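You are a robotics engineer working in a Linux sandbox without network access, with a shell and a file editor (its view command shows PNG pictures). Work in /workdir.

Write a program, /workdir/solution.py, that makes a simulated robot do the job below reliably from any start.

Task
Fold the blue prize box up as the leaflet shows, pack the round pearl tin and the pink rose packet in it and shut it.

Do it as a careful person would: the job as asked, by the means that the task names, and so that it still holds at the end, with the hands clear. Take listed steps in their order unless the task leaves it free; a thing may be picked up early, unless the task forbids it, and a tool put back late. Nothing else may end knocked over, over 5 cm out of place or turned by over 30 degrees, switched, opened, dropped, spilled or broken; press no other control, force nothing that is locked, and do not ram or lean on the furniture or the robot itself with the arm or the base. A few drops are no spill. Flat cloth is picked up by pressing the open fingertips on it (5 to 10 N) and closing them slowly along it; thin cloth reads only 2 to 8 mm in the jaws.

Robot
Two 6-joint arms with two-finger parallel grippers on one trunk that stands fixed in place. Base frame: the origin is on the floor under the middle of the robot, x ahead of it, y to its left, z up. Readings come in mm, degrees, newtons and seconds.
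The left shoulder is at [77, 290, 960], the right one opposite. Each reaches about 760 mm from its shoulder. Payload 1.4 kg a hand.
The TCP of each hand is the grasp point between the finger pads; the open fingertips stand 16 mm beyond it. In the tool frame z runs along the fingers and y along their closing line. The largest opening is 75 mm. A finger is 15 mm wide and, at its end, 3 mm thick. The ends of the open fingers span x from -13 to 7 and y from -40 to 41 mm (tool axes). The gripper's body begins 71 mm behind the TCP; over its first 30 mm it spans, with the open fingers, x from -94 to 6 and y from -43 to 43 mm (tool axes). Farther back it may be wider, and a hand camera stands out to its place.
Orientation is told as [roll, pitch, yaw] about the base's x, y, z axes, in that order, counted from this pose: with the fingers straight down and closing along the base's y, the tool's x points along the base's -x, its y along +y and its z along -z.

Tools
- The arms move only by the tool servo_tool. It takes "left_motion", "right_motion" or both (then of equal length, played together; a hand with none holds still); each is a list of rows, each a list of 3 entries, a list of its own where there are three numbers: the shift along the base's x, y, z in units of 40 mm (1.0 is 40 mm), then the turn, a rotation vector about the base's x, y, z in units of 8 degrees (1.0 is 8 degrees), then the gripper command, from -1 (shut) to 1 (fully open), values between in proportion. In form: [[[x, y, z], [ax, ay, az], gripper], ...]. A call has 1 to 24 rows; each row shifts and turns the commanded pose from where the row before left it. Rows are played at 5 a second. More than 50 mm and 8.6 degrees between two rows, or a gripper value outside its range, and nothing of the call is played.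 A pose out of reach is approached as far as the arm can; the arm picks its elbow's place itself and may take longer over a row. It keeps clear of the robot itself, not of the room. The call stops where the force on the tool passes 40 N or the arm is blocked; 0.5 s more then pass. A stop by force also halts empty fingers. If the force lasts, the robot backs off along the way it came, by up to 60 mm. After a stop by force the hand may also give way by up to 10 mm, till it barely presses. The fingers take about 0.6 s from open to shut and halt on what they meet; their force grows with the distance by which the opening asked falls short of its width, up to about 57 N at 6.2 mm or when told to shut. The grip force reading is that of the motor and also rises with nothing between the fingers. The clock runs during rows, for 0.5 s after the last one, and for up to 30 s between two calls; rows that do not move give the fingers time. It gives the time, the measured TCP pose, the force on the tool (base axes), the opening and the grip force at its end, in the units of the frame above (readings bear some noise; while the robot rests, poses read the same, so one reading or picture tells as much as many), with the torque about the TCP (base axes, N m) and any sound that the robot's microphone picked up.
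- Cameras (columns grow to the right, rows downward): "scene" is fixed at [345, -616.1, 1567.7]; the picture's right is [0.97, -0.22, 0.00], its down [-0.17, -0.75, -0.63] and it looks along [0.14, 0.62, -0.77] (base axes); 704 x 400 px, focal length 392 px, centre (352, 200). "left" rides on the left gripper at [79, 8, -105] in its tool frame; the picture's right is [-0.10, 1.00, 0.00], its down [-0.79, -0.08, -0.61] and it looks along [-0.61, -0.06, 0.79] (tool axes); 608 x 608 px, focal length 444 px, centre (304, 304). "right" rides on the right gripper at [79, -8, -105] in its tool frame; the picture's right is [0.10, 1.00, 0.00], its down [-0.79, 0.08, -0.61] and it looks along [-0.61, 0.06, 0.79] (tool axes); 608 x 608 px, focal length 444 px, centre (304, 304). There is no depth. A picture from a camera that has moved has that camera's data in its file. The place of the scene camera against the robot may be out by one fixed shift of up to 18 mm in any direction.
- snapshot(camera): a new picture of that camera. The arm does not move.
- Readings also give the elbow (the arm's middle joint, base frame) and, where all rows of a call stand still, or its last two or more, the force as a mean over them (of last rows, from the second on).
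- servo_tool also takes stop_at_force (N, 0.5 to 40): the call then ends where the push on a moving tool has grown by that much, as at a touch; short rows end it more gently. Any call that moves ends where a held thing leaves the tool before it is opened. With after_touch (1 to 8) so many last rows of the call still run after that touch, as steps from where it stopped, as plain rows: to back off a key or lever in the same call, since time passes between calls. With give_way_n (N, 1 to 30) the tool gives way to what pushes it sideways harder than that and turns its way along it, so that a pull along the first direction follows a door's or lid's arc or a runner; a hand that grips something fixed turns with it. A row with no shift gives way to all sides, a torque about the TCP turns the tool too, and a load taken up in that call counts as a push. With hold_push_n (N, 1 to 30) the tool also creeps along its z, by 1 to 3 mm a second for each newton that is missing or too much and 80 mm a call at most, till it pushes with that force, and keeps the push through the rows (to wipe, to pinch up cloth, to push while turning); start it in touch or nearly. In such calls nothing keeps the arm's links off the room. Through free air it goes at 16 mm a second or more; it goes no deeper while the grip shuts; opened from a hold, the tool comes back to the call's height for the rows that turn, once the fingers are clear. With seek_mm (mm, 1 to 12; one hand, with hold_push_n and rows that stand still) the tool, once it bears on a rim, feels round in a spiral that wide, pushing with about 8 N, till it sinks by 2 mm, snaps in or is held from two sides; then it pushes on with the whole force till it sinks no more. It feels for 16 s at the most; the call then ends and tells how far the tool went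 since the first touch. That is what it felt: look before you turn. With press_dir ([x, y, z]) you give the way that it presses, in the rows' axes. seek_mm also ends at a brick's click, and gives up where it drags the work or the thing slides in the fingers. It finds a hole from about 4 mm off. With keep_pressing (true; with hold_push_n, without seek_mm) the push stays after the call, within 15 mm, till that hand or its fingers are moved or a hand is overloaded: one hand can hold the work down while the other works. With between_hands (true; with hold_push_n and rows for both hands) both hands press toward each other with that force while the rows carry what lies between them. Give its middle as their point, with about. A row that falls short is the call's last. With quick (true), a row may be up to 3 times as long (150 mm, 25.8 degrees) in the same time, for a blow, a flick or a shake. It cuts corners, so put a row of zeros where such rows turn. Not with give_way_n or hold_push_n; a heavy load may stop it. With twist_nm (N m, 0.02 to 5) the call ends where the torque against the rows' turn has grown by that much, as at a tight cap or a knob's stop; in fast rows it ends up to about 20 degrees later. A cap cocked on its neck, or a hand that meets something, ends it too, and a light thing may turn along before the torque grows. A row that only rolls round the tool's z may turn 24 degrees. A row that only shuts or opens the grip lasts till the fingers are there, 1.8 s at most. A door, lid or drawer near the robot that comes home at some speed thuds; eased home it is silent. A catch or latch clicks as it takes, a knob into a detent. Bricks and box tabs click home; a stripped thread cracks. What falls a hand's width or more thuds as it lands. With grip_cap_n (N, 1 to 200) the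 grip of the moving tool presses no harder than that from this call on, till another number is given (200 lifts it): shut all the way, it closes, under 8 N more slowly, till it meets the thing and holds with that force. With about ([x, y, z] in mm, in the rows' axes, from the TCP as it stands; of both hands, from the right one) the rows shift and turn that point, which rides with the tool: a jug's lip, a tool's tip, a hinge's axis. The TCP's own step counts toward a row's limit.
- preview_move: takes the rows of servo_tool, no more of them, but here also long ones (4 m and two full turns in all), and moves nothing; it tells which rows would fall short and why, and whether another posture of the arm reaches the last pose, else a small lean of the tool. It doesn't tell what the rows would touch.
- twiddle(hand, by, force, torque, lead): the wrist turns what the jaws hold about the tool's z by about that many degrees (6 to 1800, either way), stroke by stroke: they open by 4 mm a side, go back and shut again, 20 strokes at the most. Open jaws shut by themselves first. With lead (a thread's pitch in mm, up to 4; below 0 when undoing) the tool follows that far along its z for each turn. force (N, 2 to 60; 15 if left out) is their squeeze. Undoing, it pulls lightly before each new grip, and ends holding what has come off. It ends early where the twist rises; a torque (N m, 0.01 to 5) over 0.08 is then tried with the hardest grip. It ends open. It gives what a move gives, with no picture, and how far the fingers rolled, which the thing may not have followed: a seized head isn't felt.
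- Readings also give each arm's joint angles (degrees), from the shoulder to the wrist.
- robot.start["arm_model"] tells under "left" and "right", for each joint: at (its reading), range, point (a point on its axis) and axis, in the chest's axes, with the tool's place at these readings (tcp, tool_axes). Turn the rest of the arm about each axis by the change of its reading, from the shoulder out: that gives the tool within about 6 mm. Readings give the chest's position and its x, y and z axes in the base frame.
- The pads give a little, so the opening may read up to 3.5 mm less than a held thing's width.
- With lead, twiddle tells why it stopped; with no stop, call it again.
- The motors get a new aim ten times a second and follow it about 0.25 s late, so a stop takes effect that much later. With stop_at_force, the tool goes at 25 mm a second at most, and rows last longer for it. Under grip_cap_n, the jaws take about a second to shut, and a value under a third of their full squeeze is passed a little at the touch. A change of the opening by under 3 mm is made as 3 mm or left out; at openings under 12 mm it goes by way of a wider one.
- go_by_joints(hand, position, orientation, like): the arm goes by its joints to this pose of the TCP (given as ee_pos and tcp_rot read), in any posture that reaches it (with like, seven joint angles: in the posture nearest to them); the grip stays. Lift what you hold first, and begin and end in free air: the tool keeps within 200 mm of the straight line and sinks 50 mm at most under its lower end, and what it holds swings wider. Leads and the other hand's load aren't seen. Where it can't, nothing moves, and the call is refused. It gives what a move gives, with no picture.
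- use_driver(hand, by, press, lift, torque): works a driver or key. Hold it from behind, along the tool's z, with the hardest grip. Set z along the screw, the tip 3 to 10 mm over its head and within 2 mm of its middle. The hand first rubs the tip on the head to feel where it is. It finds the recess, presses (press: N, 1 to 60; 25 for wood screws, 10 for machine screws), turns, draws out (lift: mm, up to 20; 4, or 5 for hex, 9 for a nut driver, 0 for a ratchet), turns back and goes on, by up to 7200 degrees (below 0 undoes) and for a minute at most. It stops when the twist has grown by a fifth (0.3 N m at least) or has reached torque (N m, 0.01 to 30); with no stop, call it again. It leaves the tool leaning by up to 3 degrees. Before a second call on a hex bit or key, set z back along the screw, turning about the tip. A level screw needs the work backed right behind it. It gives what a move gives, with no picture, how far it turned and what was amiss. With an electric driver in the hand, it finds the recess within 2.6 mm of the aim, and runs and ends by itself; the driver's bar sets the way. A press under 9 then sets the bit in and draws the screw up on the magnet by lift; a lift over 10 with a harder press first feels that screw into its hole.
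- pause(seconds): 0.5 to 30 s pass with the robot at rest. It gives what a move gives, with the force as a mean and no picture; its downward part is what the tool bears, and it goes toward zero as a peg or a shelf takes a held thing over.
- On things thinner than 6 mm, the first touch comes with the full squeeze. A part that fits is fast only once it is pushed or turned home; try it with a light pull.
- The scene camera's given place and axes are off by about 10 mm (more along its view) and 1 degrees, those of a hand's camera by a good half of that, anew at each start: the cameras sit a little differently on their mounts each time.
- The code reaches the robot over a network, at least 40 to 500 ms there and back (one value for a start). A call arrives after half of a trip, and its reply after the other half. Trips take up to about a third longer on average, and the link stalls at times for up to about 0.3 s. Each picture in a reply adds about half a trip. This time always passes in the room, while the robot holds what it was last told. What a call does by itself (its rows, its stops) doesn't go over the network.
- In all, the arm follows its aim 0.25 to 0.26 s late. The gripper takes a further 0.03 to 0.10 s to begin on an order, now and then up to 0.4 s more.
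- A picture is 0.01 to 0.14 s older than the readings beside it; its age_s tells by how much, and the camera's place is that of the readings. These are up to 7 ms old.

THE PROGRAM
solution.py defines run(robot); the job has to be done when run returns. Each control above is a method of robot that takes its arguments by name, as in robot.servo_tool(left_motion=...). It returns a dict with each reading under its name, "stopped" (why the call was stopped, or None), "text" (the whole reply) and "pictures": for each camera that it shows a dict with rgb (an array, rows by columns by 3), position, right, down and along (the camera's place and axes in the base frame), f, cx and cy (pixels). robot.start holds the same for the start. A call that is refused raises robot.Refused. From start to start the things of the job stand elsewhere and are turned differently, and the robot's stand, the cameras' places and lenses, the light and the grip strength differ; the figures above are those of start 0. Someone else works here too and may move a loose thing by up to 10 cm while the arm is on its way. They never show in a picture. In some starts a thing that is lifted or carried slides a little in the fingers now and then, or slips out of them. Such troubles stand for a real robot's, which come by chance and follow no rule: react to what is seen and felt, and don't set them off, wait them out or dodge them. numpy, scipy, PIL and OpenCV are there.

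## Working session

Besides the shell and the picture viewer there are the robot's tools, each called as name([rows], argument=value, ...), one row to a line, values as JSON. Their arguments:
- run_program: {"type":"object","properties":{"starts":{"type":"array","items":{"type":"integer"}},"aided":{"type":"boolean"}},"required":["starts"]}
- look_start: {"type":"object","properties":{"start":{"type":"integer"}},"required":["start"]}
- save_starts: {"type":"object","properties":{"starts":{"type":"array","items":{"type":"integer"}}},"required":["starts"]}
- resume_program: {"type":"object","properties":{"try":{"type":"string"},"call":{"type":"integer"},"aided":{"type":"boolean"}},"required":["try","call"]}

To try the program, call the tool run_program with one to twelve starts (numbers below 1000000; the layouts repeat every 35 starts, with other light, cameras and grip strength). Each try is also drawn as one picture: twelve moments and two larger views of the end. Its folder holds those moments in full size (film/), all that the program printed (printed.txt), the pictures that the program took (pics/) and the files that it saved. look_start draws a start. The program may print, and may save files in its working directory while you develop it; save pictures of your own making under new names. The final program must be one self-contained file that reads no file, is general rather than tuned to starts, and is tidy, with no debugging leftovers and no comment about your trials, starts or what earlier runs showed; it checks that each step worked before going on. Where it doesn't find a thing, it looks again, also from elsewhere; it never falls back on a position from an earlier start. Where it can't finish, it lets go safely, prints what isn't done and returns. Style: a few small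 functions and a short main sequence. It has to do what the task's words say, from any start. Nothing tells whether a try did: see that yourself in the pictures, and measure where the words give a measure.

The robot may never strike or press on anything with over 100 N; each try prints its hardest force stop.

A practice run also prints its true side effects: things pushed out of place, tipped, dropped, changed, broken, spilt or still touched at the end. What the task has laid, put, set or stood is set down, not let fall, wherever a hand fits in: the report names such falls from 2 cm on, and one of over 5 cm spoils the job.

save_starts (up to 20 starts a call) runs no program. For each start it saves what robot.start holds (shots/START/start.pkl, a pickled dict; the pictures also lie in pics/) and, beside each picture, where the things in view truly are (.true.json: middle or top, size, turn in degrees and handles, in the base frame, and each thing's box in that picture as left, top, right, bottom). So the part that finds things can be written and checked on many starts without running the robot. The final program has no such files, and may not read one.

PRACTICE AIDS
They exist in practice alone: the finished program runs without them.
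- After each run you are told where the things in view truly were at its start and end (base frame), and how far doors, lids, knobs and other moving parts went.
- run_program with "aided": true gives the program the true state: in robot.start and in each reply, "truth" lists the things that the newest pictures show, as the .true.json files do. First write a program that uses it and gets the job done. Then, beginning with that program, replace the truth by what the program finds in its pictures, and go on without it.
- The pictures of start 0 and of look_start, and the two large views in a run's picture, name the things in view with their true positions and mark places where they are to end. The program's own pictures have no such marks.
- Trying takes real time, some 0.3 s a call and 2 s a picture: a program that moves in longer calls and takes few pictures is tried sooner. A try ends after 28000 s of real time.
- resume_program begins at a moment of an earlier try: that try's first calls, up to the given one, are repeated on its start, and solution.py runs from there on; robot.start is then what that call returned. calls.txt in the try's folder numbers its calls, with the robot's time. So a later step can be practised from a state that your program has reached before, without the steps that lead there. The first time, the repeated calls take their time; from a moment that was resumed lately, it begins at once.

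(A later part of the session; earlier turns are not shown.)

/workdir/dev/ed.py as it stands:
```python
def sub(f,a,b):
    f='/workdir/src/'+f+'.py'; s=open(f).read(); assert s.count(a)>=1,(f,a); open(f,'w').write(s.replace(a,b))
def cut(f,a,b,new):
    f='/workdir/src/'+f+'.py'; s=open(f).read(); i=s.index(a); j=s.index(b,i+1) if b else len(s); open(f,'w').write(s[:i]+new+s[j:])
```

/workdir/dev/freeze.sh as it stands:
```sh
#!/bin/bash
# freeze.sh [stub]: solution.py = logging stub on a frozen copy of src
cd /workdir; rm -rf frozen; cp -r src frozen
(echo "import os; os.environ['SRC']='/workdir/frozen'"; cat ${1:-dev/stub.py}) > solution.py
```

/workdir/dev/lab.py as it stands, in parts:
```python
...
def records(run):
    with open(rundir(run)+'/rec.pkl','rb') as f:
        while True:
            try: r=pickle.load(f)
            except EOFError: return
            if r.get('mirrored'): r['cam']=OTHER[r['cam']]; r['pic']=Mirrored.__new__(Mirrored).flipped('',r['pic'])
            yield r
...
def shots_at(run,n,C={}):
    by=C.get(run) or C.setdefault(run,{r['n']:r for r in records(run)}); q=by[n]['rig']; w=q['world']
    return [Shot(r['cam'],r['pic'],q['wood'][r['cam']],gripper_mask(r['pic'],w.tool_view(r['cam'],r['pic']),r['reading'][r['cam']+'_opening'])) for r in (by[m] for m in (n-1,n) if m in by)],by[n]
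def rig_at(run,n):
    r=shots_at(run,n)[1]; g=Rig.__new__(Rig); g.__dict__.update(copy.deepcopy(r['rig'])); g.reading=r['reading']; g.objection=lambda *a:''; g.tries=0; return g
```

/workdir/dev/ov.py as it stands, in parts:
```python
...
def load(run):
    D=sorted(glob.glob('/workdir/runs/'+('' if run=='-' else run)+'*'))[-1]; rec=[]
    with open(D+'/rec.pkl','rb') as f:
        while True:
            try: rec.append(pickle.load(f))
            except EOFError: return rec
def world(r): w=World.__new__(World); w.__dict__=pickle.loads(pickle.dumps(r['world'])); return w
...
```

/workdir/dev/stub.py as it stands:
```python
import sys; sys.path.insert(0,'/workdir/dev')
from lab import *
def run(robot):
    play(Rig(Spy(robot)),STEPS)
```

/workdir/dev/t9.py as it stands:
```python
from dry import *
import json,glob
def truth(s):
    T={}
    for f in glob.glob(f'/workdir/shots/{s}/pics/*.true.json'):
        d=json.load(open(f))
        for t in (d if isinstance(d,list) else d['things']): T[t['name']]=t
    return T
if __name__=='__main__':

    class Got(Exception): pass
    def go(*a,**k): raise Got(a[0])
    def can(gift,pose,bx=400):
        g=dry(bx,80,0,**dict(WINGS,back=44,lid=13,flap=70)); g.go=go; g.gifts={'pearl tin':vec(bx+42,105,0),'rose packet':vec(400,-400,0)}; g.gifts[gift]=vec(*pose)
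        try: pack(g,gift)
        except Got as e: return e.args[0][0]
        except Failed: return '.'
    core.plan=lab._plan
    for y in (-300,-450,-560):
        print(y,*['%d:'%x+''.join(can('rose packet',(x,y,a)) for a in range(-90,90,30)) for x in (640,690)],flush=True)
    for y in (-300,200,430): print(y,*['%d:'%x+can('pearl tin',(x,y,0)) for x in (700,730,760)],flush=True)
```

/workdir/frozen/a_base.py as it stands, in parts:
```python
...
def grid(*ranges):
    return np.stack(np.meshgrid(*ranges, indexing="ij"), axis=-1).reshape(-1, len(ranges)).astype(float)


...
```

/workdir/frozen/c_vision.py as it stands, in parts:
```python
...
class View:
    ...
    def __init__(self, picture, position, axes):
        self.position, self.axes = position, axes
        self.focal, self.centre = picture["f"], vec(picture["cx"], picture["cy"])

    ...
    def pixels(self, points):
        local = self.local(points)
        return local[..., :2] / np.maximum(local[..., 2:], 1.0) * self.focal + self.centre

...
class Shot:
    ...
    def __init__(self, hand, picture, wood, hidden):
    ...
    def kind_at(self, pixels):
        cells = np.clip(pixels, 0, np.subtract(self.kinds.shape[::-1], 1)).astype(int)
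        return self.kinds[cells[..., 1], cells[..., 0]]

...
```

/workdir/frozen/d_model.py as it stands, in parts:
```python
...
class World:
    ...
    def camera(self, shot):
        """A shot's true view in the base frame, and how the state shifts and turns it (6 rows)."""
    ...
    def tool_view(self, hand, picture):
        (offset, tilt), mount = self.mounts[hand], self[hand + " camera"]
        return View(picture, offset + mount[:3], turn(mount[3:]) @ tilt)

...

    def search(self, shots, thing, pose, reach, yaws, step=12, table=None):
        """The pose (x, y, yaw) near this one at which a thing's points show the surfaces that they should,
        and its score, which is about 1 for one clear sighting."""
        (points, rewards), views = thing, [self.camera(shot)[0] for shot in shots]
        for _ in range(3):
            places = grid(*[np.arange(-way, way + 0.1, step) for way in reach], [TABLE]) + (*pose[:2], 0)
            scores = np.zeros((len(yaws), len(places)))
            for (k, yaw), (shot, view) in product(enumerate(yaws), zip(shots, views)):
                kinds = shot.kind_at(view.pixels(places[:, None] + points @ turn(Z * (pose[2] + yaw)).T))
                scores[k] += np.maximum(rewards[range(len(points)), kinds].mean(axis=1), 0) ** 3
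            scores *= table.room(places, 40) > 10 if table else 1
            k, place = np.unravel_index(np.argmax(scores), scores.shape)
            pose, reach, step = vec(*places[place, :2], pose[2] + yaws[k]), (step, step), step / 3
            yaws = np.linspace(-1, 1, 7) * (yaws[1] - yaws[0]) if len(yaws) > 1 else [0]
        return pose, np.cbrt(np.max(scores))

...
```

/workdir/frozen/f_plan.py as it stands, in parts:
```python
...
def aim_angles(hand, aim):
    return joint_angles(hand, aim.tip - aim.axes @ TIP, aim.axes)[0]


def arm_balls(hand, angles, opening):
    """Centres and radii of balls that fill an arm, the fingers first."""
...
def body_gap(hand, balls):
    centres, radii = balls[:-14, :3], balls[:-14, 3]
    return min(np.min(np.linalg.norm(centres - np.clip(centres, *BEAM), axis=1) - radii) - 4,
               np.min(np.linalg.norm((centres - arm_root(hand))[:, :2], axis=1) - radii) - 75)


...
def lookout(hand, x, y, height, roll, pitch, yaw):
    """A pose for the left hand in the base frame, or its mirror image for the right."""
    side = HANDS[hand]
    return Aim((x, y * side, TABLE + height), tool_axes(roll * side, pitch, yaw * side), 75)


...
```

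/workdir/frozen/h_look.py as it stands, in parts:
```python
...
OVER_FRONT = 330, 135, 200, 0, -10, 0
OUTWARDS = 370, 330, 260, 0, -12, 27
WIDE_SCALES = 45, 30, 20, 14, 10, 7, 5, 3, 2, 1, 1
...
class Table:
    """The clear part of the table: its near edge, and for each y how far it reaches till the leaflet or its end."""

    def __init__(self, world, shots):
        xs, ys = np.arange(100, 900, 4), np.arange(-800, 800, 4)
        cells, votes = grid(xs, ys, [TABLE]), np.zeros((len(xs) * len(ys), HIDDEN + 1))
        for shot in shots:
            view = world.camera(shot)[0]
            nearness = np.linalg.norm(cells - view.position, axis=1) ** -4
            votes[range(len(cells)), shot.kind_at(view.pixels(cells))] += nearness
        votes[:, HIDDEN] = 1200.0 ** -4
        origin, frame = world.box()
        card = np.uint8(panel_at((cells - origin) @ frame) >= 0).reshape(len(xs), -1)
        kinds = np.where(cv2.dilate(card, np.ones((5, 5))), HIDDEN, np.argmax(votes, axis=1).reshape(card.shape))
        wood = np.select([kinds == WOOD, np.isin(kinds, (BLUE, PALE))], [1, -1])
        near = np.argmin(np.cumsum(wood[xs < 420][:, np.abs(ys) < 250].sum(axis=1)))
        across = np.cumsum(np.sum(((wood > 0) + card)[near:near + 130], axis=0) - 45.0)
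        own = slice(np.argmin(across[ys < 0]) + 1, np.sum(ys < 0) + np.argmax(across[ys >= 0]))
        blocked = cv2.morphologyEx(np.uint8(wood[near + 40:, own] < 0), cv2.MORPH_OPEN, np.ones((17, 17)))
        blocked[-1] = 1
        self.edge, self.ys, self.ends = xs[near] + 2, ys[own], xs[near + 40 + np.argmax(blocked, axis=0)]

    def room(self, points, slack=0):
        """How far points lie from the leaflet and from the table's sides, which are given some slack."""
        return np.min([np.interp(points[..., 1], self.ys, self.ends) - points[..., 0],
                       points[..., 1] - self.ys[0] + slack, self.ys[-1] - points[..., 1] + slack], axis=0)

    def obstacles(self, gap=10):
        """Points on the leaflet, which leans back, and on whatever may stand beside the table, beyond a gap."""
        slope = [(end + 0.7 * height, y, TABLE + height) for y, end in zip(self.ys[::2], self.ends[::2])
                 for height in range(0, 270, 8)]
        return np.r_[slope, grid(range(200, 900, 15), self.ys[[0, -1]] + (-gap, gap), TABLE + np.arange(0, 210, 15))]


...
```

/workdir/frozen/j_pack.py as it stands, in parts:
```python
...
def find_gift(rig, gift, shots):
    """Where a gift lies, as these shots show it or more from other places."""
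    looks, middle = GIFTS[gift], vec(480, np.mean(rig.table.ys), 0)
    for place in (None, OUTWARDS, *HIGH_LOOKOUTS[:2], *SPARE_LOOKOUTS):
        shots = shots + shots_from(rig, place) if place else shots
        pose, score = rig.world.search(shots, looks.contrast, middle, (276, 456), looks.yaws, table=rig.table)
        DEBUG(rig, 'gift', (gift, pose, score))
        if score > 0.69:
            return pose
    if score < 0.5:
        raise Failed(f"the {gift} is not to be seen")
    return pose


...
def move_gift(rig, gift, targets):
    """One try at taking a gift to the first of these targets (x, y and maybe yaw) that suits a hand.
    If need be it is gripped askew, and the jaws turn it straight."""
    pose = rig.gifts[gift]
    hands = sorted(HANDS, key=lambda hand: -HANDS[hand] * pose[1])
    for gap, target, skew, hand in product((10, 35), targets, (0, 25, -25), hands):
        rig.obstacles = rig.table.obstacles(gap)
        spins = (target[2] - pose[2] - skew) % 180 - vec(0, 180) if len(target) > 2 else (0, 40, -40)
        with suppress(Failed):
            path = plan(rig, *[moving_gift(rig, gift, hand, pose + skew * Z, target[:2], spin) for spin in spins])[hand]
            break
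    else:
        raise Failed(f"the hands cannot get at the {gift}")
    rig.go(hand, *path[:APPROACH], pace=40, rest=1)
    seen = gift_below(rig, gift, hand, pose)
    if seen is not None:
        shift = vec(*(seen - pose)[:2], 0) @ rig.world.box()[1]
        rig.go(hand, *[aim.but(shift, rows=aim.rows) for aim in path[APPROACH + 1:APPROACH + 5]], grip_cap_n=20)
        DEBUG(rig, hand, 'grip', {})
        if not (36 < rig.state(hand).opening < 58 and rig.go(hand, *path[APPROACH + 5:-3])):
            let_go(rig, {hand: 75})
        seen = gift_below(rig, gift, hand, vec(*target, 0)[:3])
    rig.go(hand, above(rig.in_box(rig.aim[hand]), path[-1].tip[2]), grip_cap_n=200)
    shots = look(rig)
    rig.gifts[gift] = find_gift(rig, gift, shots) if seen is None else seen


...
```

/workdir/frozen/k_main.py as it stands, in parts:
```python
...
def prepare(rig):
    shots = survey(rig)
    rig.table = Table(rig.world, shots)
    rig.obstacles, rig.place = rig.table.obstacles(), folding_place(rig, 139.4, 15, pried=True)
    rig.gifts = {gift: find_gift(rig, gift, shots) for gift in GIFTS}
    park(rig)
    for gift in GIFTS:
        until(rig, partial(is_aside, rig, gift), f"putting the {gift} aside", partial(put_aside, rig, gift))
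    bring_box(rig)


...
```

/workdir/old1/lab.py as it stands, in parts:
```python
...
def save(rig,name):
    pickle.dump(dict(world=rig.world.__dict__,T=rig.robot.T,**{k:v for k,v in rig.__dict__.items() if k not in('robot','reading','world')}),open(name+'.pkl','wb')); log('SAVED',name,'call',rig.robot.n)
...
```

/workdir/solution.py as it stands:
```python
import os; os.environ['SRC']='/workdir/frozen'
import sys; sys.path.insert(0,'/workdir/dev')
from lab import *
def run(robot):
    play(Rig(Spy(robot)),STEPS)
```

```bash
cd /workdir/dev && python - <<'EOF'
from dry import *
for run,n in (('098_start43',210),('098_start81',400),('096_start46',372),('098_start39',410)):
    g=rig_at(run,n); print(run,g.table.ys[[0,-1]],g.table.edge,g.world['box'][:2].round(), np.unique(g.obstacles[-200:,1]))
EOF
grep -h '^table' /workdir/runs/09[0468]*/log.txt | sort | uniq | awk '{print $2,$3,$4,$5,$6}' | tr '\n' ';'
```

```text
098_start43 [-636  296] 334 [438.  15.] [-646.  306.]
098_start81 [-612  312] 334 [443.  84.] [-622.  322.]
096_start46 [-612  316] 334 [437.  78.] [-622.  326.]
098_start39 [-580  344] 178 [383.  85.] [-590.  354.]
174 [-444 484] 536 ;178 [-408 520] 552 ;178 [-484 444] 484 ;178 [-580 344] 572 ;182 [-532 392] 568 ;194 [-500 428] 560 ;222 [-472 452] 592 ;230 [-424 500] 604 ;230 [-436 492] 584 ;230 [-472 452] 528 ;230 [-476 452] 524 ;234 [-472 452] 528 ;234 [-488 432] 608 ;234 [-588 344] 604 ;238 [-400 528] 600 ;238 [-444 480] 628 ;238 [-456 480] 596 ;238 [-492 440] 608 ;254 [-576 352] 576 ;274 [-472 452] 652 ;274 [-568 356] 624 ;282 [-528 400] 644 ;282 [-580 404] 440 ;282 [-592 340] 620 ;282 [-596 340] 624 ;282 [-604 340] 620 ;286 [-500 436] 632 ;286 [-584 340] 676 ;286 [-596 328] 620 ;290 [-428 496] 664 ;290 [-448 476] 668 ;326 [-524 396] 684 ;330 [-388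 532] 720 ;330 [-396 528] 720 ;330 [-468 452] 712 ;334 [-468 452] 688 ;334 [-472 452] 708 ;334 [-604 344] 712 ;334 [-608 312] 720 ;334 [-612 312] 720 ;334 [-612 316] 724 ;334 [-636 296] 696 ;338 [-576 356] 740 ;
```

View /workdir/runs/098_start43/film/00_0s.png

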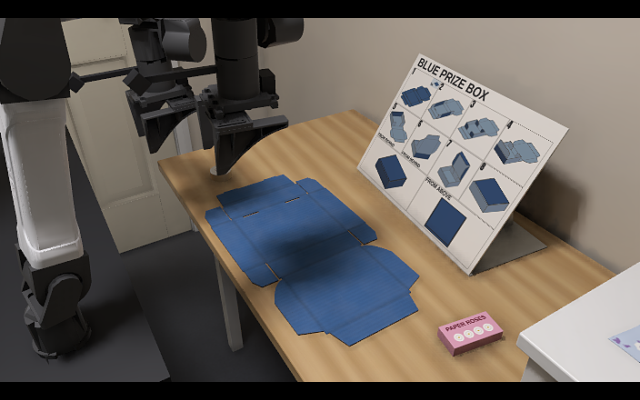

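```bash
cd /workdir/dev && python - <<'EOF'
from t9 import *
from PIL import Image
ims=[]
for s in range(35):
    st=pickle.load(open(f'/workdir/shots/{s}/start.pkl','rb')); p=st['pictures']['scene']; T=truth(s)
    print(s,np.round(p['position'][:2]),[ (k[:18],np.round(v['centre']).astype(int).tolist()) for k,v in T.items() if not any(w in k for w in('prize','tin','packet','leaflet'))],end='; ')
    ims.append(np.array(Image.fromarray(p['rgb']).resize((352,200))))
Image.fromarray(np.concatenate([np.concatenate(ims[k*5:k*5+5],1) for k in range(7)])).save('/workdir/pics/a.png')
EOF
```

```text
0 [ 345. -616.] []; 1 [ -539. -1667.] []; 2 [-37. 722.] []; 3 [ 152. -193.] []; 4 [-297. -986.] []; 5 [ 92. 589.] []; 6 [ 166. -735.] []; 7 [ 111. -482.] [('cotton craft rag', [628, -672, 951])]; 8 [280. 485.] []; 9 [ 57. 896.] []; 10 [185. 592.] []; 11 [ 262. -842.] []; 12 [ 254. -702.] []; 13 [214. 654.] []; 14 [ 34. 370.] [('cotton craft rag', [628, -772, 951])]; 15 [151. 614.] []; 16 [  50. -738.] []; 17 [ 62. 495.] []; 18 [238. 558.] []; 19 [243. 531.] []; 20 [ 95. 172.] [('cotton craft rag', [528, -722, 951])]; 21 [ 77. 698.] []; 22 [ -14. -694.] [('cotton craft rag', [578, -672, 951])]; 23 [189. 695.] []; 24 [ 94. 720.] []; 25 [-96. 856.] []; 26 [  79. -667.] []; 27 [   72. -1130.] []; 28 [ 162. -114.] []; 29 [ 27. 588.] []; 30 [-133. -705.] []; 31 [ 217. -749.] []; 32 [ 345. -692.] []; 33 [ 65. 606.] []; 34 [ 208. -600.] []; 
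```

View /workdir/pics/a.png

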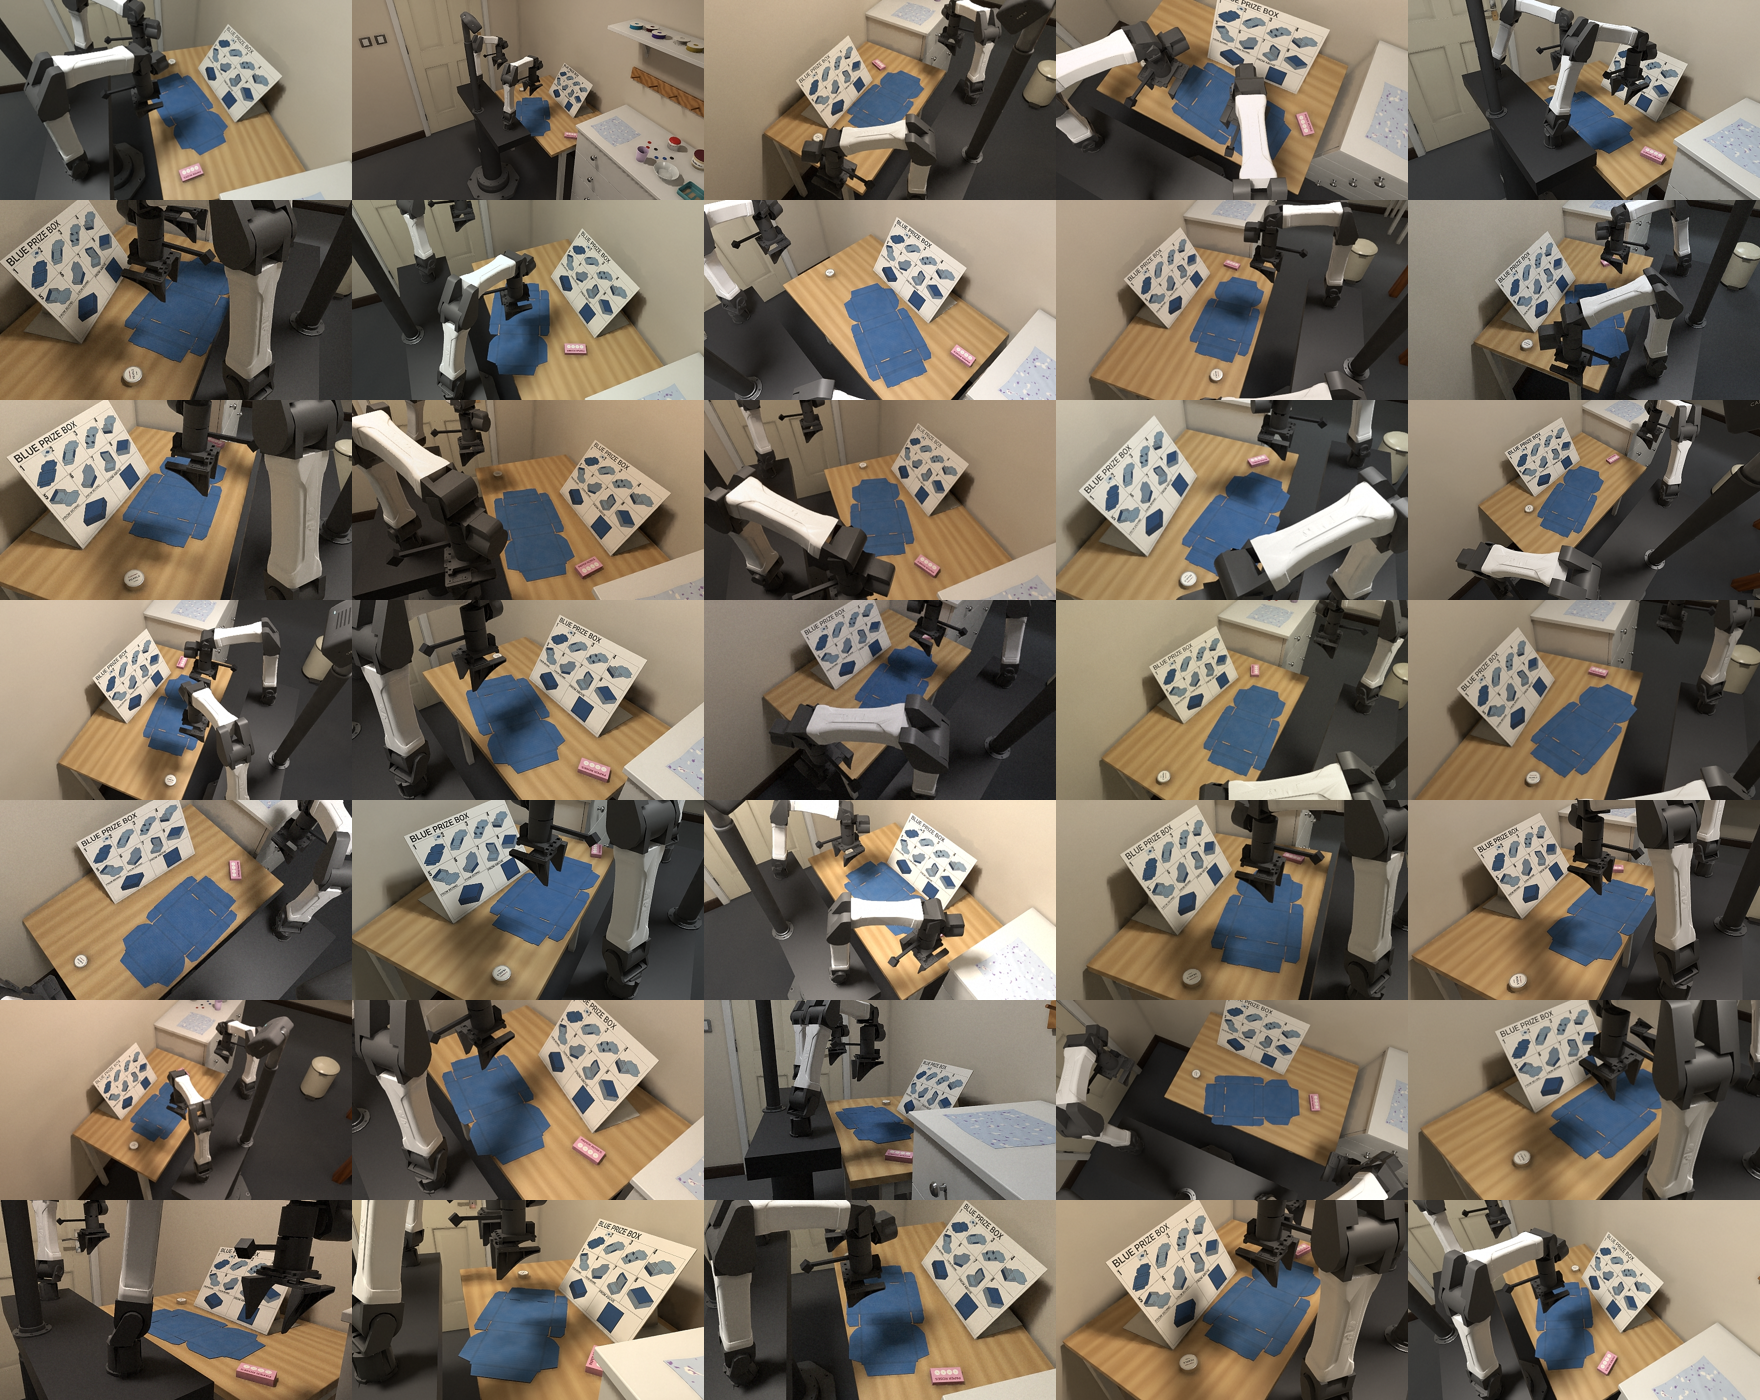

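```bash
cd /workdir/dev && python - <<'EOF'
from ed import *
sub('h_look','''    def __init__(self, world, shots):
        xs, ys =''','''    def __init__(self, world, shots, mirrored):
        xs, ys =''')
sub('h_look','''np.argmax(blocked, axis=0)]
''','''np.argmax(blocked, axis=0)]
        self.mirrored = mirrored
''')
sub('h_look','and on whatever may stand beside the table, beyond a gap.','and on the cabinet, which stands a gap beyond the right end.')
sub('h_look','''        return np.r_[slope, grid(range(200, 900, 15), self.ys[[0, -1]] + (-gap, gap), TABLE''','''        cabinet = self.ys[-1] + gap if self.mirrored else self.ys[0] - gap
        return np.r_[slope, grid(range(200, 900, 15), [cabinet], TABLE''')
sub('k_main','Table(rig.world, shots)','Table(rig.world, shots, isinstance(rig.robot, Mirrored))')
sub('j_pack','product((10, 35),','product((10, 30),')
EOF
python - <<'EOF'
from dry import *
from PIL import Image
run='098_start39'; xs=np.arange(760,170,-30); ys=np.arange(640,-650,-20); ims=[]
cnt=np.full((len(xs),len(ys)),'.',dtype='U1')
for k,n in reversed(list(enumerate((410,413,416,419,422,425)))):
    S,r=shots_at(run,n); w=r['rig']['world']
    for s in S:
        v=w.camera(s)[0]; P=grid(xs,ys,[760]); ok=np.all([s.kind_at(v.pixels(P+d))!=HIDDEN for d in (25*X,-25*X,25*Y,-25*Y)],axis=0).reshape(cnt.shape); cnt[ok]=str(k)
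for x,l in zip(xs,cnt): print(x,''.join(l))
by={r['n']:r for r in records(run)}
Image.fromarray(np.concatenate([by[n]['pic']['rgb'][::2,::2] for n in (402,405,413,416,419)],1)).save('/workdir/pics/a.png')
EOF
```

```text
760 11111111111011222222221111333300000333311113333333311000000000000
730 11111111111000022222211112330000330033311111333333300000000000000
700 51111111110000000022211113300003333000331111333200000000000000000
670 55511111100000000000111110000033333300001111100000000000000000000
640 55551111100000000000000100000333333330000100000000000000000000000
610 55555111000000000000000000003333333333000000000000000000000000000
580 55552511000000000000000000000333333330000000000000000000000000000
550 55552231000000000000000000000000330000000000000000000000000000000
520 15555220000000000000000000000000000000000000000000000000000000000
490 11115210000000000000000000000000000000000000000000000000000000000
460 11111100000000000000000000000000000000000000000000000000000000000
430 11111100000000000000000000000000000000000000000000000000000000000
400 51111000000000000000000000000000000000000000000000000000000000000
370 55511000000000000000000000000000000000000000000000000000000000005
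340 .....111122222222222000000000000000000000000022222222222111155555
310 .......222222222222200000000000444400000000002222222222222.......
280 ..............222222000000000044444400000000022222...............
250 .....................00000000004445000000000.....................
220 .....................00000000000000000000000.....................
190 .......................0000000000000000000.......................
```

View /workdir/pics/a.png

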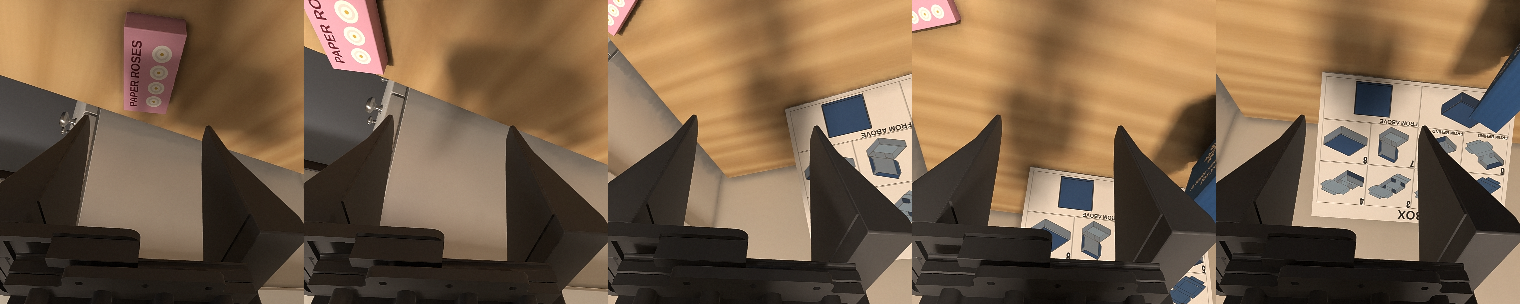

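```bash
cd /workdir/dev && sed -n '/^class View/,/^$/p;/^class Shot/,/def kind_at/p' ../src/c_vision.py | head -50; sed -n '/def camera(/,/^$/p;/def tool_view(/,/^$/p' ../src/d_model.py; grep -n "JOINT_M" ../src/a_base.py | head -3
```

```text
class View:
    """A pinhole camera at a known pose."""

class Shot:
    """A hand camera's picture, with the kind of surface at each pixel and the places where blue card ends.
    Small blue patches are taken for the leaflet's drawings."""

    def __init__(self, hand, picture, wood, hidden):
        self.hand, self.picture = hand, picture
        rgb = smooth(picture)
        unlike = np.linalg.norm((tint_of(rgb) - wood)[:, :, None] - TINTS, axis=-1)
        self.kinds = np.where(hidden, HIDDEN, np.argmin(unlike * (1.5, 1, 1, 1), axis=-1)).astype(np.uint8)
        pixels, normals = ridge_points(rgb[..., 0] - 0.6 * rgb[..., 2], 1.5)
        inside = np.min([sample(unlike[..., BLUE], pixels - k * normals) for k in (2.5, 5, 8)], axis=0)
        outside = np.max([sample(unlike[..., BLUE], pixels + k * normals) for k in (1, 2.5)], axis=0)
        _, patches, sizes, _ = cv2.connectedComponentsWithStats(np.uint8(self.kinds == BLUE))
        specks = sizes[:, cv2.CC_STAT_AREA] < 0.12 * np.max(sizes[1:, cv2.CC_STAT_AREA], initial=0)
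        drawn = sample(np.float32(specks[patches] | hidden), pixels - 3 * normals) > 0.5
        keep = (inside < 0.25) & (outside > np.maximum(inside + 0.15, 0.25)) & ~drawn
        self.edges, self.normals = pixels[keep], normals[keep]

    def kind_at(self, pixels):
    def camera(self, shot):
        """A shot's true view in the base frame, and how the state shifts and turns it (6 rows)."""
        hand, (position, axes) = shot.hand, given_pose(shot.picture)
        (offset, tilt), mount = self.mounts[hand], self[hand + " camera"]
        tool = axes @ tilt.T
        tcp = position - tool @ offset
        faults, effects = fault_effects(hand, tcp, tool), np.zeros((6, len(self.state)))
        error = faults @ self[hand] + faults[:, :6] @ self[hand + " play"]
        tool = turn(error[3:]) @ tool
        lever = tool @ (offset + mount[:3])
        faults[:3] += np.radians(np.cross(faults[3:].T, lever)).T
        effects[:, self.part[hand]], effects[:, self.part[hand + " play"]] = faults, faults[:, :6]
        effects[:, self.part[hand + " camera"]] = np.kron(np.eye(2), tool)
        return View(shot.picture, tcp + error[:3] + lever, tool @ turn(mount[3:]) @ tilt), effects

    def tool_view(self, hand, picture):
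        (offset, tilt), mount = self.mounts[hand], self[hand + " camera"]
        return View(picture, offset + mount[:3], turn(mount[3:]) @ tilt)

58:JOINT_MIN, JOINT_MAX = vec(-148, -88, 32, -88, 2, -118), vec(173, 118, 175, 88, 178, 118)
```

```bash
cd /workdir/dev && python - <<'EOF'
from dry import *
S,r=shots_at('098_start39',410); w=r['rig']['world']; s=S[0]; tv=w.tool_view('left',s.picture)
xs=np.arange(430,190,-30); ys=np.arange(620,140,-20); P=grid(xs,ys,[760])
def cover(pose):
    a=lookout('left',*pose); tcp=a.tip-a.axes@TIP
    return np.all([s.kind_at(tv.pixels((P+d-tcp)@a.axes))!=HIDDEN for d in (35*X,-35*X,35*Y,-35*Y)],axis=0).reshape(len(xs),-1)
R=[]
for pose in product((280,320,360,400),(260,300,340,380),(260,290),(0,15),(0,10,20,30),(0,30,60,90,110)):
    a=lookout('left',*pose); q=aim_angles('left',a)
    if min(*(q-JOINT_MIN),*(JOINT_MAX-q))<10: continue
    b=arm_balls('left',q,75)
    if body_gap('left',b)<25 or (b[:,2]-b[:,3])[:-14].min()<985: continue
    R.append((cover(pose).sum(),pose,q.round(),round(body_gap('left',b))))
R.sort(key=lambda r:-r[0])
for r in R[:6]: print(r)
print(aim_angles('left',lookout('left',*PARKED)).round(),aim_angles('left',lookout('left',*OUTWARDS)).round())
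for x,l in zip(xs,cover(R[0][1])): print(x,''.join('.#'[int(c)] for c in l))
EOF
```

```text
(np.int64(96), (360, 260, 260, 0, 20, 110), array([-13.,  -1., 101.,  77.,  70.,  98.]), 137)
(np.int64(91), (400, 260, 260, 0, 20, 110), array([-11.,   7.,  92.,  77.,  70., 100.]), 176)
(np.int64(78), (400, 300, 260, 0, 30, 110), array([-23.,  11.,  93.,  78.,  60.,  87.]), 183)
(np.int64(75), (320, 260, 260, 0, 30, 110), array([-21.,  -9., 113.,  76.,  60.,  89.]), 96)
(np.int64(69), (360, 260, 260, 0, 30, 110), array([-18.,  -1., 106.,  74.,  60.,  92.]), 135)
(np.int64(64), (400, 260, 260, 0, 30, 110), array([-16.,   7.,  98.,  73.,  60.,  95.]), 175)
[ -4.   1. 103.  70.  71. -75.] [-6.  8. 85. 76. 94. 21.]
430 ...............########.
400 .............###########
370 ......##################
340 .......#################
310 .......#################
280 ........#######...######
250 ........####........####
220 ....................####
```

```bash
cd /workdir/dev && python - <<'EOF'
from dry import *
S,r=shots_at('098_start39',410); w=r['rig']['world']; s=S[0]; tv=w.tool_view('left',s.picture)
xs=np.arange(370,190,-30); ys=np.arange(600,200,-20); P=grid(xs,ys,[760])
def cover(pose):
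    a=lookout('left',*pose); tcp=a.tip-a.axes@TIP
    return np.all([s.kind_at(tv.pixels((P+d-tcp)@a.axes))!=HIDDEN for d in (30*X,-30*X,30*Y,-30*Y)],axis=0).reshape(len(xs),-1)
R=[]
for pose in product((240,280,320,360),(260,320,380,440),(235,260),(-20,-10,0,10,20),(-20,-10,0,10,20,30),(-60,-30,0,30,60,90,120,150)):
    a=lookout('left',*pose); q=aim_angles('left',a)
    if min(*(q-JOINT_MIN),*(JOINT_MAX-q))<5: continue
    c=cover(pose).sum()
    if c<60: continue
    b=arm_balls('left',q,75)
    if body_gap('left',b)<25: continue
    R.append((int(c),pose,q.round(),round(body_gap('left',b)),round((b[:,2]-b[:,3])[:-14].min())))
R.sort(key=lambda r:-r[0])
for r in R[:10]: print(r)
for k in (0,):
  for x,l in zip(xs,cover(R[k][1])): print(x,''.join('.#'[int(c)] for c in l))
EOF
```

```text
(110, (240, 260, 260, -10, 10, 90), array([-14., -28., 118.,  82.,  78.,  78.]), 31, 1003)
(109, (240, 260, 235, -10, 0, 90), array([ -2., -30., 123.,  77.,  90.,  88.]), 27, 978)
(108, (240, 260, 260, -10, 0, 90), array([ -2., -29., 116.,  83.,  90.,  88.]), 27, 1003)
(107, (280, 260, 235, 0, 0, 90), array([ -1., -11., 110.,  81.,  90.,  89.]), 84, 985)
(98, (240, 320, 235, -10, 10, 90), array([-33., -22., 120.,  78.,  76.,  58.]), 37, 978)
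(98, (360, 320, 260, 0, 10, 120), array([-18.,   1.,  96.,  81.,  80., 102.]), 139, 1010)
(97, (240, 260, 235, -10, -10, 90), array([ 10., -29., 121.,  80., 101.,  98.]), 31, 978)
(97, (240, 440, 235, 0, 0, 0), array([-32.,  -1., 101.,  80.,  90., -32.]), 84, 985)
(97, (320, 320, 260, -10, 10, 120), array([-20., -17., 112.,  73.,  82., 102.]), 83, 1003)
(96, (240, 260, 235, -10, 10, 90), array([-14., -29., 124.,  77.,  78.,  78.]), 31, 978)
370 ####################
340 .###################
310 .###################
280 .###################
250 .###################
220 ..########....######
```

```bash
cd /workdir/dev && python - <<'EOF'
from ed import *
sub('h_look','OUTWARDS = 370, 330, 260, 0, -12, 27','CORNER_LOOKOUTS = (370, 330, 260, 0, -12, 27), (270, 260, 240, -4, 0, 90)')
sub('d_model','step=12, table=None):','step=12, possible=lambda places: True):')
sub('d_model','scores *= table.room(places, 40) > 10 if table else 1','scores *= possible(places)')
sub('j_pack','''    looks, middle = GIFTS[gift], vec(480, np.mean(rig.table.ys), 0)
    for place in (None, OUTWARDS, *HIGH''','''    def possible(places):
        gaps = [np.hypot(*(places - pose).T[:2]) - 30 for name, pose in rig.gifts.items() if name != gift]
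        return np.min([rig.table.room(places, 40), *gaps], axis=0) > 10
    looks, middle = GIFTS[gift], vec(480, np.mean(rig.table.ys), 0)
    for place in (None, *CORNER_LOOKOUTS, *HIGH''')
sub('j_pack','table=rig.table)','possible=possible)')
EOF
grep -n OUTWARDS ../src/*.py *.py; cd ..; for r in 098_start35 098_start38 098_start41 098_start81; do echo $r; awk '/packing the/{k++} k>=1' runs/$r/log.txt | grep -v '^look\|plan' | awk '/folding the lid/{exit} {print}' | cut -c1-110; done
```

```text
098_start35
== 343 packing the pearl tin t=670
gift 346 tin 0.81 (523,328,0) e(-9,9,54)
347 . grip l(80,251,-0) back=44
gift 349 tin 0.12 (439,105,0) e(-122,-171,52)
gift 353 tin 0.39 (408,420,0) e(-153,144,52)
gift 356 tin 0.75 (553,289,0) e(-8,13,52)
== 356 packing the pearl tin t=697
gift 359 tin 0.81 (553,285,0) e(-8,9,52)
360 . grip l(110,209,3) o 48.2
gift 362 tin 0.78 (479,100,0) e(-4,6,-85)
== 366 packing the rose packet t=722
gift 369 packet 0.85 (469,-359,9) e(6,6,2)
370 . grip r(37,-431,2) o 44.1 x=436 y=64
gift 373 packet 0.74 (434,40,-1) e(6,8,0)
098_start38
== 364 packing the pearl tin t=731
gift 367 tin 0.83 (433,363,0) e(-2,-7,79)
368 . grip l(39,278,2) o 48.1 back=43
gift 370 tin 0.78 (427,108,0) e(-6,-10,-62)
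== 374 packing the rose packet t=754
gift 377 packet 0.81 (479,-360,41) e(-16,-9,-1)
378 . grip r(85,-447,8) o 46.1
gift 381 packet 0.77 (340,82,134) e(-10,-1,-1)
== 385 packing the rose packet t=778
gift 388 packet 0.84 (346,75,133) e(-4,-8,-2)
389 . grip l(-40,-9,4) o 44.1 x=391
gift 391 packet 0.74 (377,50,2) e(-4,-7,-0)
098_start41
== 338 packing the pearl tin t=617
gift 341 tin 0.75 (461,309,0) e(-13,4,-48)
342 . grip l(69,228,2) o 48.6 back=44
gift 344 tin 0.76 (426,108,0) e(-11,4,-9)
== 348 packing the rose packet t=639
gift 351 packet 0.83 (541,-348,-24) e(-8,3,-0)
352 . grip r(148,-432,2) o 45.3
   ! 353 ['stopped in row 7 (right hand): the held thing left the tool; the commanded pose is now the measured
gift 356 packet 0.00 (322,-7,-24) e(-198,261,-1)
gift 360 packet 0.69 (512,-261,-23) e(-8,7,-0)
gift 363 packet 0.80 (511,-265,-23) e(-9,3,-0)
== 363 packing the rose packet t=666
gift 366 packet 0.82 (511,-262,-23) e(-9,6,0)
367 . grip r(117,-346,2) o 45.3
gift 370 packet 0.75 (384,49,2) e(-6,6,1)
098_start81
== 365 packing the pearl tin t=745
gift 368 tin 0.81 (590,234,0) e(-6,10,38)
369 . grip l(155,150,17) back=44 FBE=85
gift 371 tin 0.12 (467,110,0) e(-86,-106,43)
   ! 372 ['left hand OOR: row 5 (row 5: joint 4 at its end (1 is at the shoulder); short by 11.0 mm and 0.0 de
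gift 376 tin 0.69 (545,226,0) e(-8,10,43)
== 376 packing the pearl tin t=793
gift 379 tin 0.72 (547,227,0) e(-6,11,43)
380 . grip l(107,139,-1) o 48.8
gift 382 tin 0.75 (486,109,0) e(-1,8,43)
== 386 packing the rose packet t=842
gift 389 packet 0.84 (617,-499,9) e(-2,6,0)
390 . grip r(155,-590,1) o 44.1
gift 393 packet 0.69 (448,50,2) e(2,6,1)
```

```bash
cd /workdir && bash dev/freeze.sh && cd dev && python -c "import lab"
```

```text
(no output)
```

run_program(starts=[39,43,81,48,49,53,54,58,59,60,61,62], aided=true)

```text
start 39: the program ran to its end; ended at 1004 s after 444 calls; force stops 0; side effects: none; picture: runs/099_start39/film.png
truly, at the start (base frame, mm): blue prize box middle [330.0, -57.0, 751.0], turned -178.0 degrees; round pearl tin middle [327.0, 187.0, 760.0], turned 16.0 degrees; blue prize box inside top [330.0, -59.0, 753.0], turned -178.0 degrees; pink rose packet middle [402.0, -496.0, 760.0], turned 110.0 degrees; blue prize box front wall middle [327.0, 48.0, 751.0], turned to -0.0 degrees (shut 90.0, open 0.0); blue prize box right front ear middle [212.0, 47.0, 751.0], turned to -0.0 degrees (shut 90.0, open 0.0); blue prize box wall top middle [326.0, 76.0, 751.0], turned to -0.0 degrees (shut 90.0, open 0.0); blue prize box inner wall middle [326.0, 103.0, 751.0], turned to 0.0 degrees (shut 90.0, open 0.0); blue prize box right side middle [214.0, -61.0, 751.0], turned to 0.0 degrees (shut 90.0, open 0.0); blue prize box lid middle [336.0, -264.0, 751.0], turned to 0.0 degrees (shut 90.0, open 0.0); blue prize box right lid wing middle [231.0, -270.0, 751.0], turned to 0.0 degrees (shut 90.0, open 0.0); blue prize box left front ear middle [443.0, 53.0, 751.0], turned to -0.0 degrees (shut 90.0, open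 0.0); blue prize box lid flap middle [339.0, -360.0, 751.0], turned to 0.0 degrees (shut 90.0, open 0.0); blue prize box left side middle [446.0, -54.0, 751.0], turned to 0.0 degrees (shut 90.0, open 0.0); blue prize box back wall middle [333.0, -163.0, 751.0], turned to -0.0 degrees (shut 90.0, open 0.0); blue prize box right back ear middle [218.0, -166.0, 751.0], turned to 0.0 degrees (shut 90.0, open 0.0)
truly, at the end (base frame, mm): blue prize box middle [403.0, 92.0, 751.0], turned -179.0 degrees; blue prize box wall top middle [402.0, 170.0, 800.0], turned to 79.7 degrees (shut 90.0, open 0.0); blue prize box front wall middle [402.0, 174.0, 776.0], turned to 89.5 degrees (shut 90.0, open 0.0); blue prize box inner wall middle [402.0, 166.0, 777.0], turned to 99.3 degrees (shut 90.0, open 0.0); blue prize box lid flap middle [402.0, 162.0, 776.0], turned to 86.0 degrees (shut 90.0, open 0.0); blue prize box lid middle [403.0, 85.0, 798.0], turned to 93.8 degrees (shut 90.0, open 0.0); blue prize box right side middle [312.0, 90.0, 776.0], turned to 89.4 degrees (shut 90.0, open 0.0); blue prize box left side middle [495.0, 93.0, 776.0], turned to 89.4 degrees (shut 90.0, open 0.0); blue prize box back wall middle [405.0, 9.0, 776.0], turned to 87.5 degrees (shut 90.0, open 0.0); box leaflet middle [677.0, -136.0, 883.0], turned -89.0 degrees
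truly, parts that move: blue prize box front wall turns from 90 (shut) to 0 (open) degrees: -0 at the start, -0.1 to 90.7 on the way, 89.5 at the end; blue prize box right front ear turns from 90 (shut) to 0 (open) degrees: -0 at the start, -17.2 to 152.3 on the way, 89.6 at the end; blue prize box wall top turns from 90 (shut) to 0 (open) degrees: -0 at the start, -0 to 98.2 on the way, 79.7 at the end; blue prize box inner wall turns from 90 (shut) to 0 (open) degrees: 0 at the start, 0 to 107.8 on the way, 99.3 at the end; blue prize box right side turns from 90 (shut) to 0 (open) degrees: 0 at the start, 0 to 142.3 on the way, 89.4 at the end; blue prize box lid turns from 90 (shut) to 0 (open) degrees: 0 at the start, -0.8 to 93.8 on the way, 93.8 at the end; blue prize box right lid wing turns from 90 (shut) to 0 (open) degrees: 0 at the start, 0 to 166 on the way, 97.9 at the end; blue prize box left front ear turns from 90 (shut) to 0 (open) degrees: -0 at the start, -11.3 to 148.9 on the way, 89.6 at the end

start 43: the program ran to its end; ended at 959 s after 442 calls; force stops 0; side effects: none; picture: runs/099_start43/film.png
truly, at the start (base frame, mm): blue prize box middle [492.0, -114.0, 751.0], turned -179.0 degrees; round pearl tin middle [446.0, 141.0, 760.0], turned 119.0 degrees; blue prize box inside top [492.0, -116.0, 753.0], turned -179.0 degrees; pink rose packet middle [598.0, -521.0, 760.0], turned -9.0 degrees; blue prize box right front ear middle [375.0, -8.0, 751.0], turned to -0.0 degrees (shut 90.0, open 0.0); blue prize box right side middle [376.0, -116.0, 751.0], turned to 0.0 degrees (shut 90.0, open 0.0); blue prize box right back ear middle [378.0, -221.0, 751.0], turned to 0.0 degrees (shut 90.0, open 0.0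); blue prize box right lid wing middle [389.0, -325.0, 751.0], turned to 0.0 degrees (shut 90.0, open 0.0); blue prize box wall top middle [490.0, 19.0, 751.0], turned to -0.0 degrees (shut 90.0, open 0.0); blue prize box front wall middle [491.0, -9.0, 751.0], turned to -0.0 degrees (shut 90.0, open 0.0); blue prize box inner wall middle [490.0, 46.0, 751.0], turned to 0.0 degrees (shut 90.0, open 0.0); blue prize box back wall middle [493.0, -220.0, 751.0], turned to -0.0 degrees (shut 90.0, open 0.0); blue prize box lid middle [495.0, -321.0, 751.0], turned to 0.0 degrees (shut 90.0, open 0.0); blue prize box lid flap middle [496.0, -417.0, 751.0], turned to 0.0 degrees (shut 90.0, open 0.0); blue prize box left front ear middle [606.0, -5.0, 751.0], turned to -0.0 degrees (shut 90.0, open 0.0); blue prize box left back ear middle [609.0, -218.0, 751.0], turned to 0.0 degrees (shut 90.0, open 0.0)
truly, at the end (base frame, mm): blue prize box middle [439.0, 100.0, 751.0], turned -172.0 degrees; blue prize box wall top middle [427.0, 178.0, 800.0], turned to 81.2 degrees (shut 90.0, open 0.0); blue prize box front wall middle [427.0, 181.0, 776.0], turned to 89.5 degrees (shut 90.0, open 0.0); blue prize box inner wall middle [428.0, 174.0, 777.0], turned to 97.8 degrees (shut 90.0, open 0.0); blue prize box lid middle [440.0, 93.0, 796.0], turned to 94.9 degrees (shut 90.0, open 0.0); blue prize box right side middle [349.0, 86.0, 776.0], turned to 90.9 degrees (shut 90.0, open 0.0); blue prize box right lid wing middle [356.0, 83.0, 778.0], turned to 96.2 degrees (shut 90.0, open 0.0); blue prize box left lid wing middle [522.0, 107.0, 778.0], turned to 100.8 degrees (shut 90.0, open 0.0); blue prize box left side middle [530.0, 113.0, 776.0], turned to 89.7 degrees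 (shut 90.0, open 0.0); blue prize box right back ear middle [387.0, 13.0, 775.0], turned to 89.5 degrees (shut 90.0, open 0.0); blue prize box back wall middle [451.0, 18.0, 776.0], turned to 87.6 degrees (shut 90.0, open 0.0)
truly, parts that move: blue prize box right front ear turns from 90 (shut) to 0 (open) degrees: -0 at the start, -13.9 to 150.2 on the way, 89.6 at the end; blue prize box right side turns from 90 (shut) to 0 (open) degrees: 0 at the start, -1.2 to 141.5 on the way, 90.9 at the end; blue prize box right back ear turns from 90 (shut) to 0 (open) degrees: 0 at the start, -13.9 to 150.9 on the way, 89.5 at the end; blue prize box right lid wing turns from 90 (shut) to 0 (open) degrees: 0 at the start, -2.1 to 163.8 on the way, 96.2 at the end; blue prize box wall top turns from 90 (shut) to 0 (open) degrees: -0 at the start, -0.3 to 98.1 on the way, 81.2 at the end; blue prize box front wall turns from 90 (shut) to 0 (open) degrees: -0 at the start, -0 to 90.7 on the way, 89.5 at the end; blue prize box inner wall turns from 90 (shut) to 0 (open) degrees: 0 at the start, 0 to 105.6 on the way, 97.8 at the end; blue prize box back wall turns from 90 (shut) to 0 (open) degrees: -0 at the start, -2.1 to 90.5 on the way, 87.6 at the end

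start 81: the program ran to its end; ended at 897 s after 426 calls; force stops 1, the hardest at 40 N; side effects: none; picture: runs/099_start81/film.png
truly, at the start (base frame, mm): blue prize box middle [502.0, -171.0, 751.0], turned 174.0 degrees; round pearl tin middle [447.0, 175.0, 760.0], turned -38.0 degrees; blue prize box inside top [501.0, -172.0, 753.0], turned 174.0 degrees; pink rose packet middle [619.0, -505.0, 760.0], turned 9.0 degrees; blue prize box right front ear middle [399.0, -51.0, 751.0], turned to -0.0 degrees (shut 90.0, open 0.0); blue prize box right side middle [387.0, -158.0, 751.0], turned to 0.0 degrees (shut 90.0, open 0.0); blue prize box inner wall middle [520.0, -12.0, 751.0], turned to 0.0 degrees (shut 90.0, open 0.0); blue prize box wall top middle [517.0, -38.0, 751.0], turned to -0.0 degrees (shut 90.0, open 0.0); blue prize box front wall middle [513.0, -66.0, 751.0], turned to -0.0 degrees (shut 90.0, open 0.0); blue prize box right lid wing middle [373.0, -367.0, 751.0], turned to 0.0 degrees (shut 90.0, open 0.0); blue prize box right back ear middle [375.0, -262.0, 751.0], turned to 0.0 degrees (shut 90.0, open 0.0); blue prize box lid flap middle [468.0, -471.0, 751.0], turned to 0.0 degrees (shut 90.0, open 0.0); blue prize box lid middle [478.0, -376.0, 751.0], turned to 0.0 degrees (shut 90.0, open 0.0); blue prize box left front ear middle [628.0, -77.0, 751.0], turned to -0.0 degrees (shut 90.0, open 0.0); blue prize box back wall middle [490.0, -276.0, 751.0], turned to -0.0 degrees (shut 90.0, open 0.0)
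truly, at the end (base frame, mm): blue prize box middle [435.0, 75.0, 751.0], turned -179.0 degrees; blue prize box wall top middle [433.0, 153.0, 800.0], turned to 81.2 degrees (shut 90.0, open 0.0); blue prize box front wall middle [433.0, 157.0, 776.0], turned to 89.5 degrees (shut 90.0, open 0.0); blue prize box inner wall middle [433.0, 150.0, 777.0], turned to 97.8 degrees (shut 90.0, open 0.0); blue prize box right side middle [343.0, 73.0, 776.0], turned to 89.7 degrees (shut 90.0, open 0.0); blue prize box lid middle [435.0, 68.0, 797.0], turned to 94.2 degrees (shut 90.0, open 0.0); blue prize box right lid wing middle [350.0, 69.0, 779.0], turned to 95.7 degrees (shut 90.0, open 0.0); blue prize box left side middle [526.0, 76.0, 776.0], turned to 89.5 degrees (shut 90.0, open 0.0); blue prize box right back ear middle [371.0, -5.0, 776.0], turned to 89.4 degrees (shut 90.0, open 0.0); blue prize box back wall middle [436.0, -8.0, 776.0], turned to 87.5 degrees (shut 90.0, open 0.0)
truly, parts that move: blue prize box right front ear turns from 90 (shut) to 0 (open) degrees: -0 at the start, -13.7 to 150.7 on the way, 89.6 at the end; blue prize box right side turns from 90 (shut) to 0 (open) degrees: 0 at the start, -2 to 141.1 on the way, 89.7 at the end; blue prize box inner wall turns from 90 (shut) to 0 (open) degrees: 0 at the start, 0 to 111.1 on the way, 97.8 at the end; blue prize box wall top turns from 90 (shut) to 0 (open) degrees: -0 at the start, -0.1 to 98.1 on the way, 81.2 at the end; blue prize box front wall turns from 90 (shut) to 0 (open) degrees: -0 at the start, -0.1 to 90.7 on the way, 89.5 at the end; blue prize box right lid wing turns from 90 (shut) to 0 (open) degrees: 0 at the start, -1.2 to 163.1 on the way, 95.7 at the end;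 blue prize box right back ear turns from 90 (shut) to 0 (open) degrees: 0 at the start, -13.7 to 150.2 on the way, 89.4 at the end; blue prize box lid flap turns from 90 (shut) to 0 (open) degrees: 0 at the start, 0 to 120.2 on the way, 85.5 at the end

start 48: the program ran to its end; ended at 848 s after 417 calls; force stops 0; side effects: none; picture: runs/099_start48/film.png
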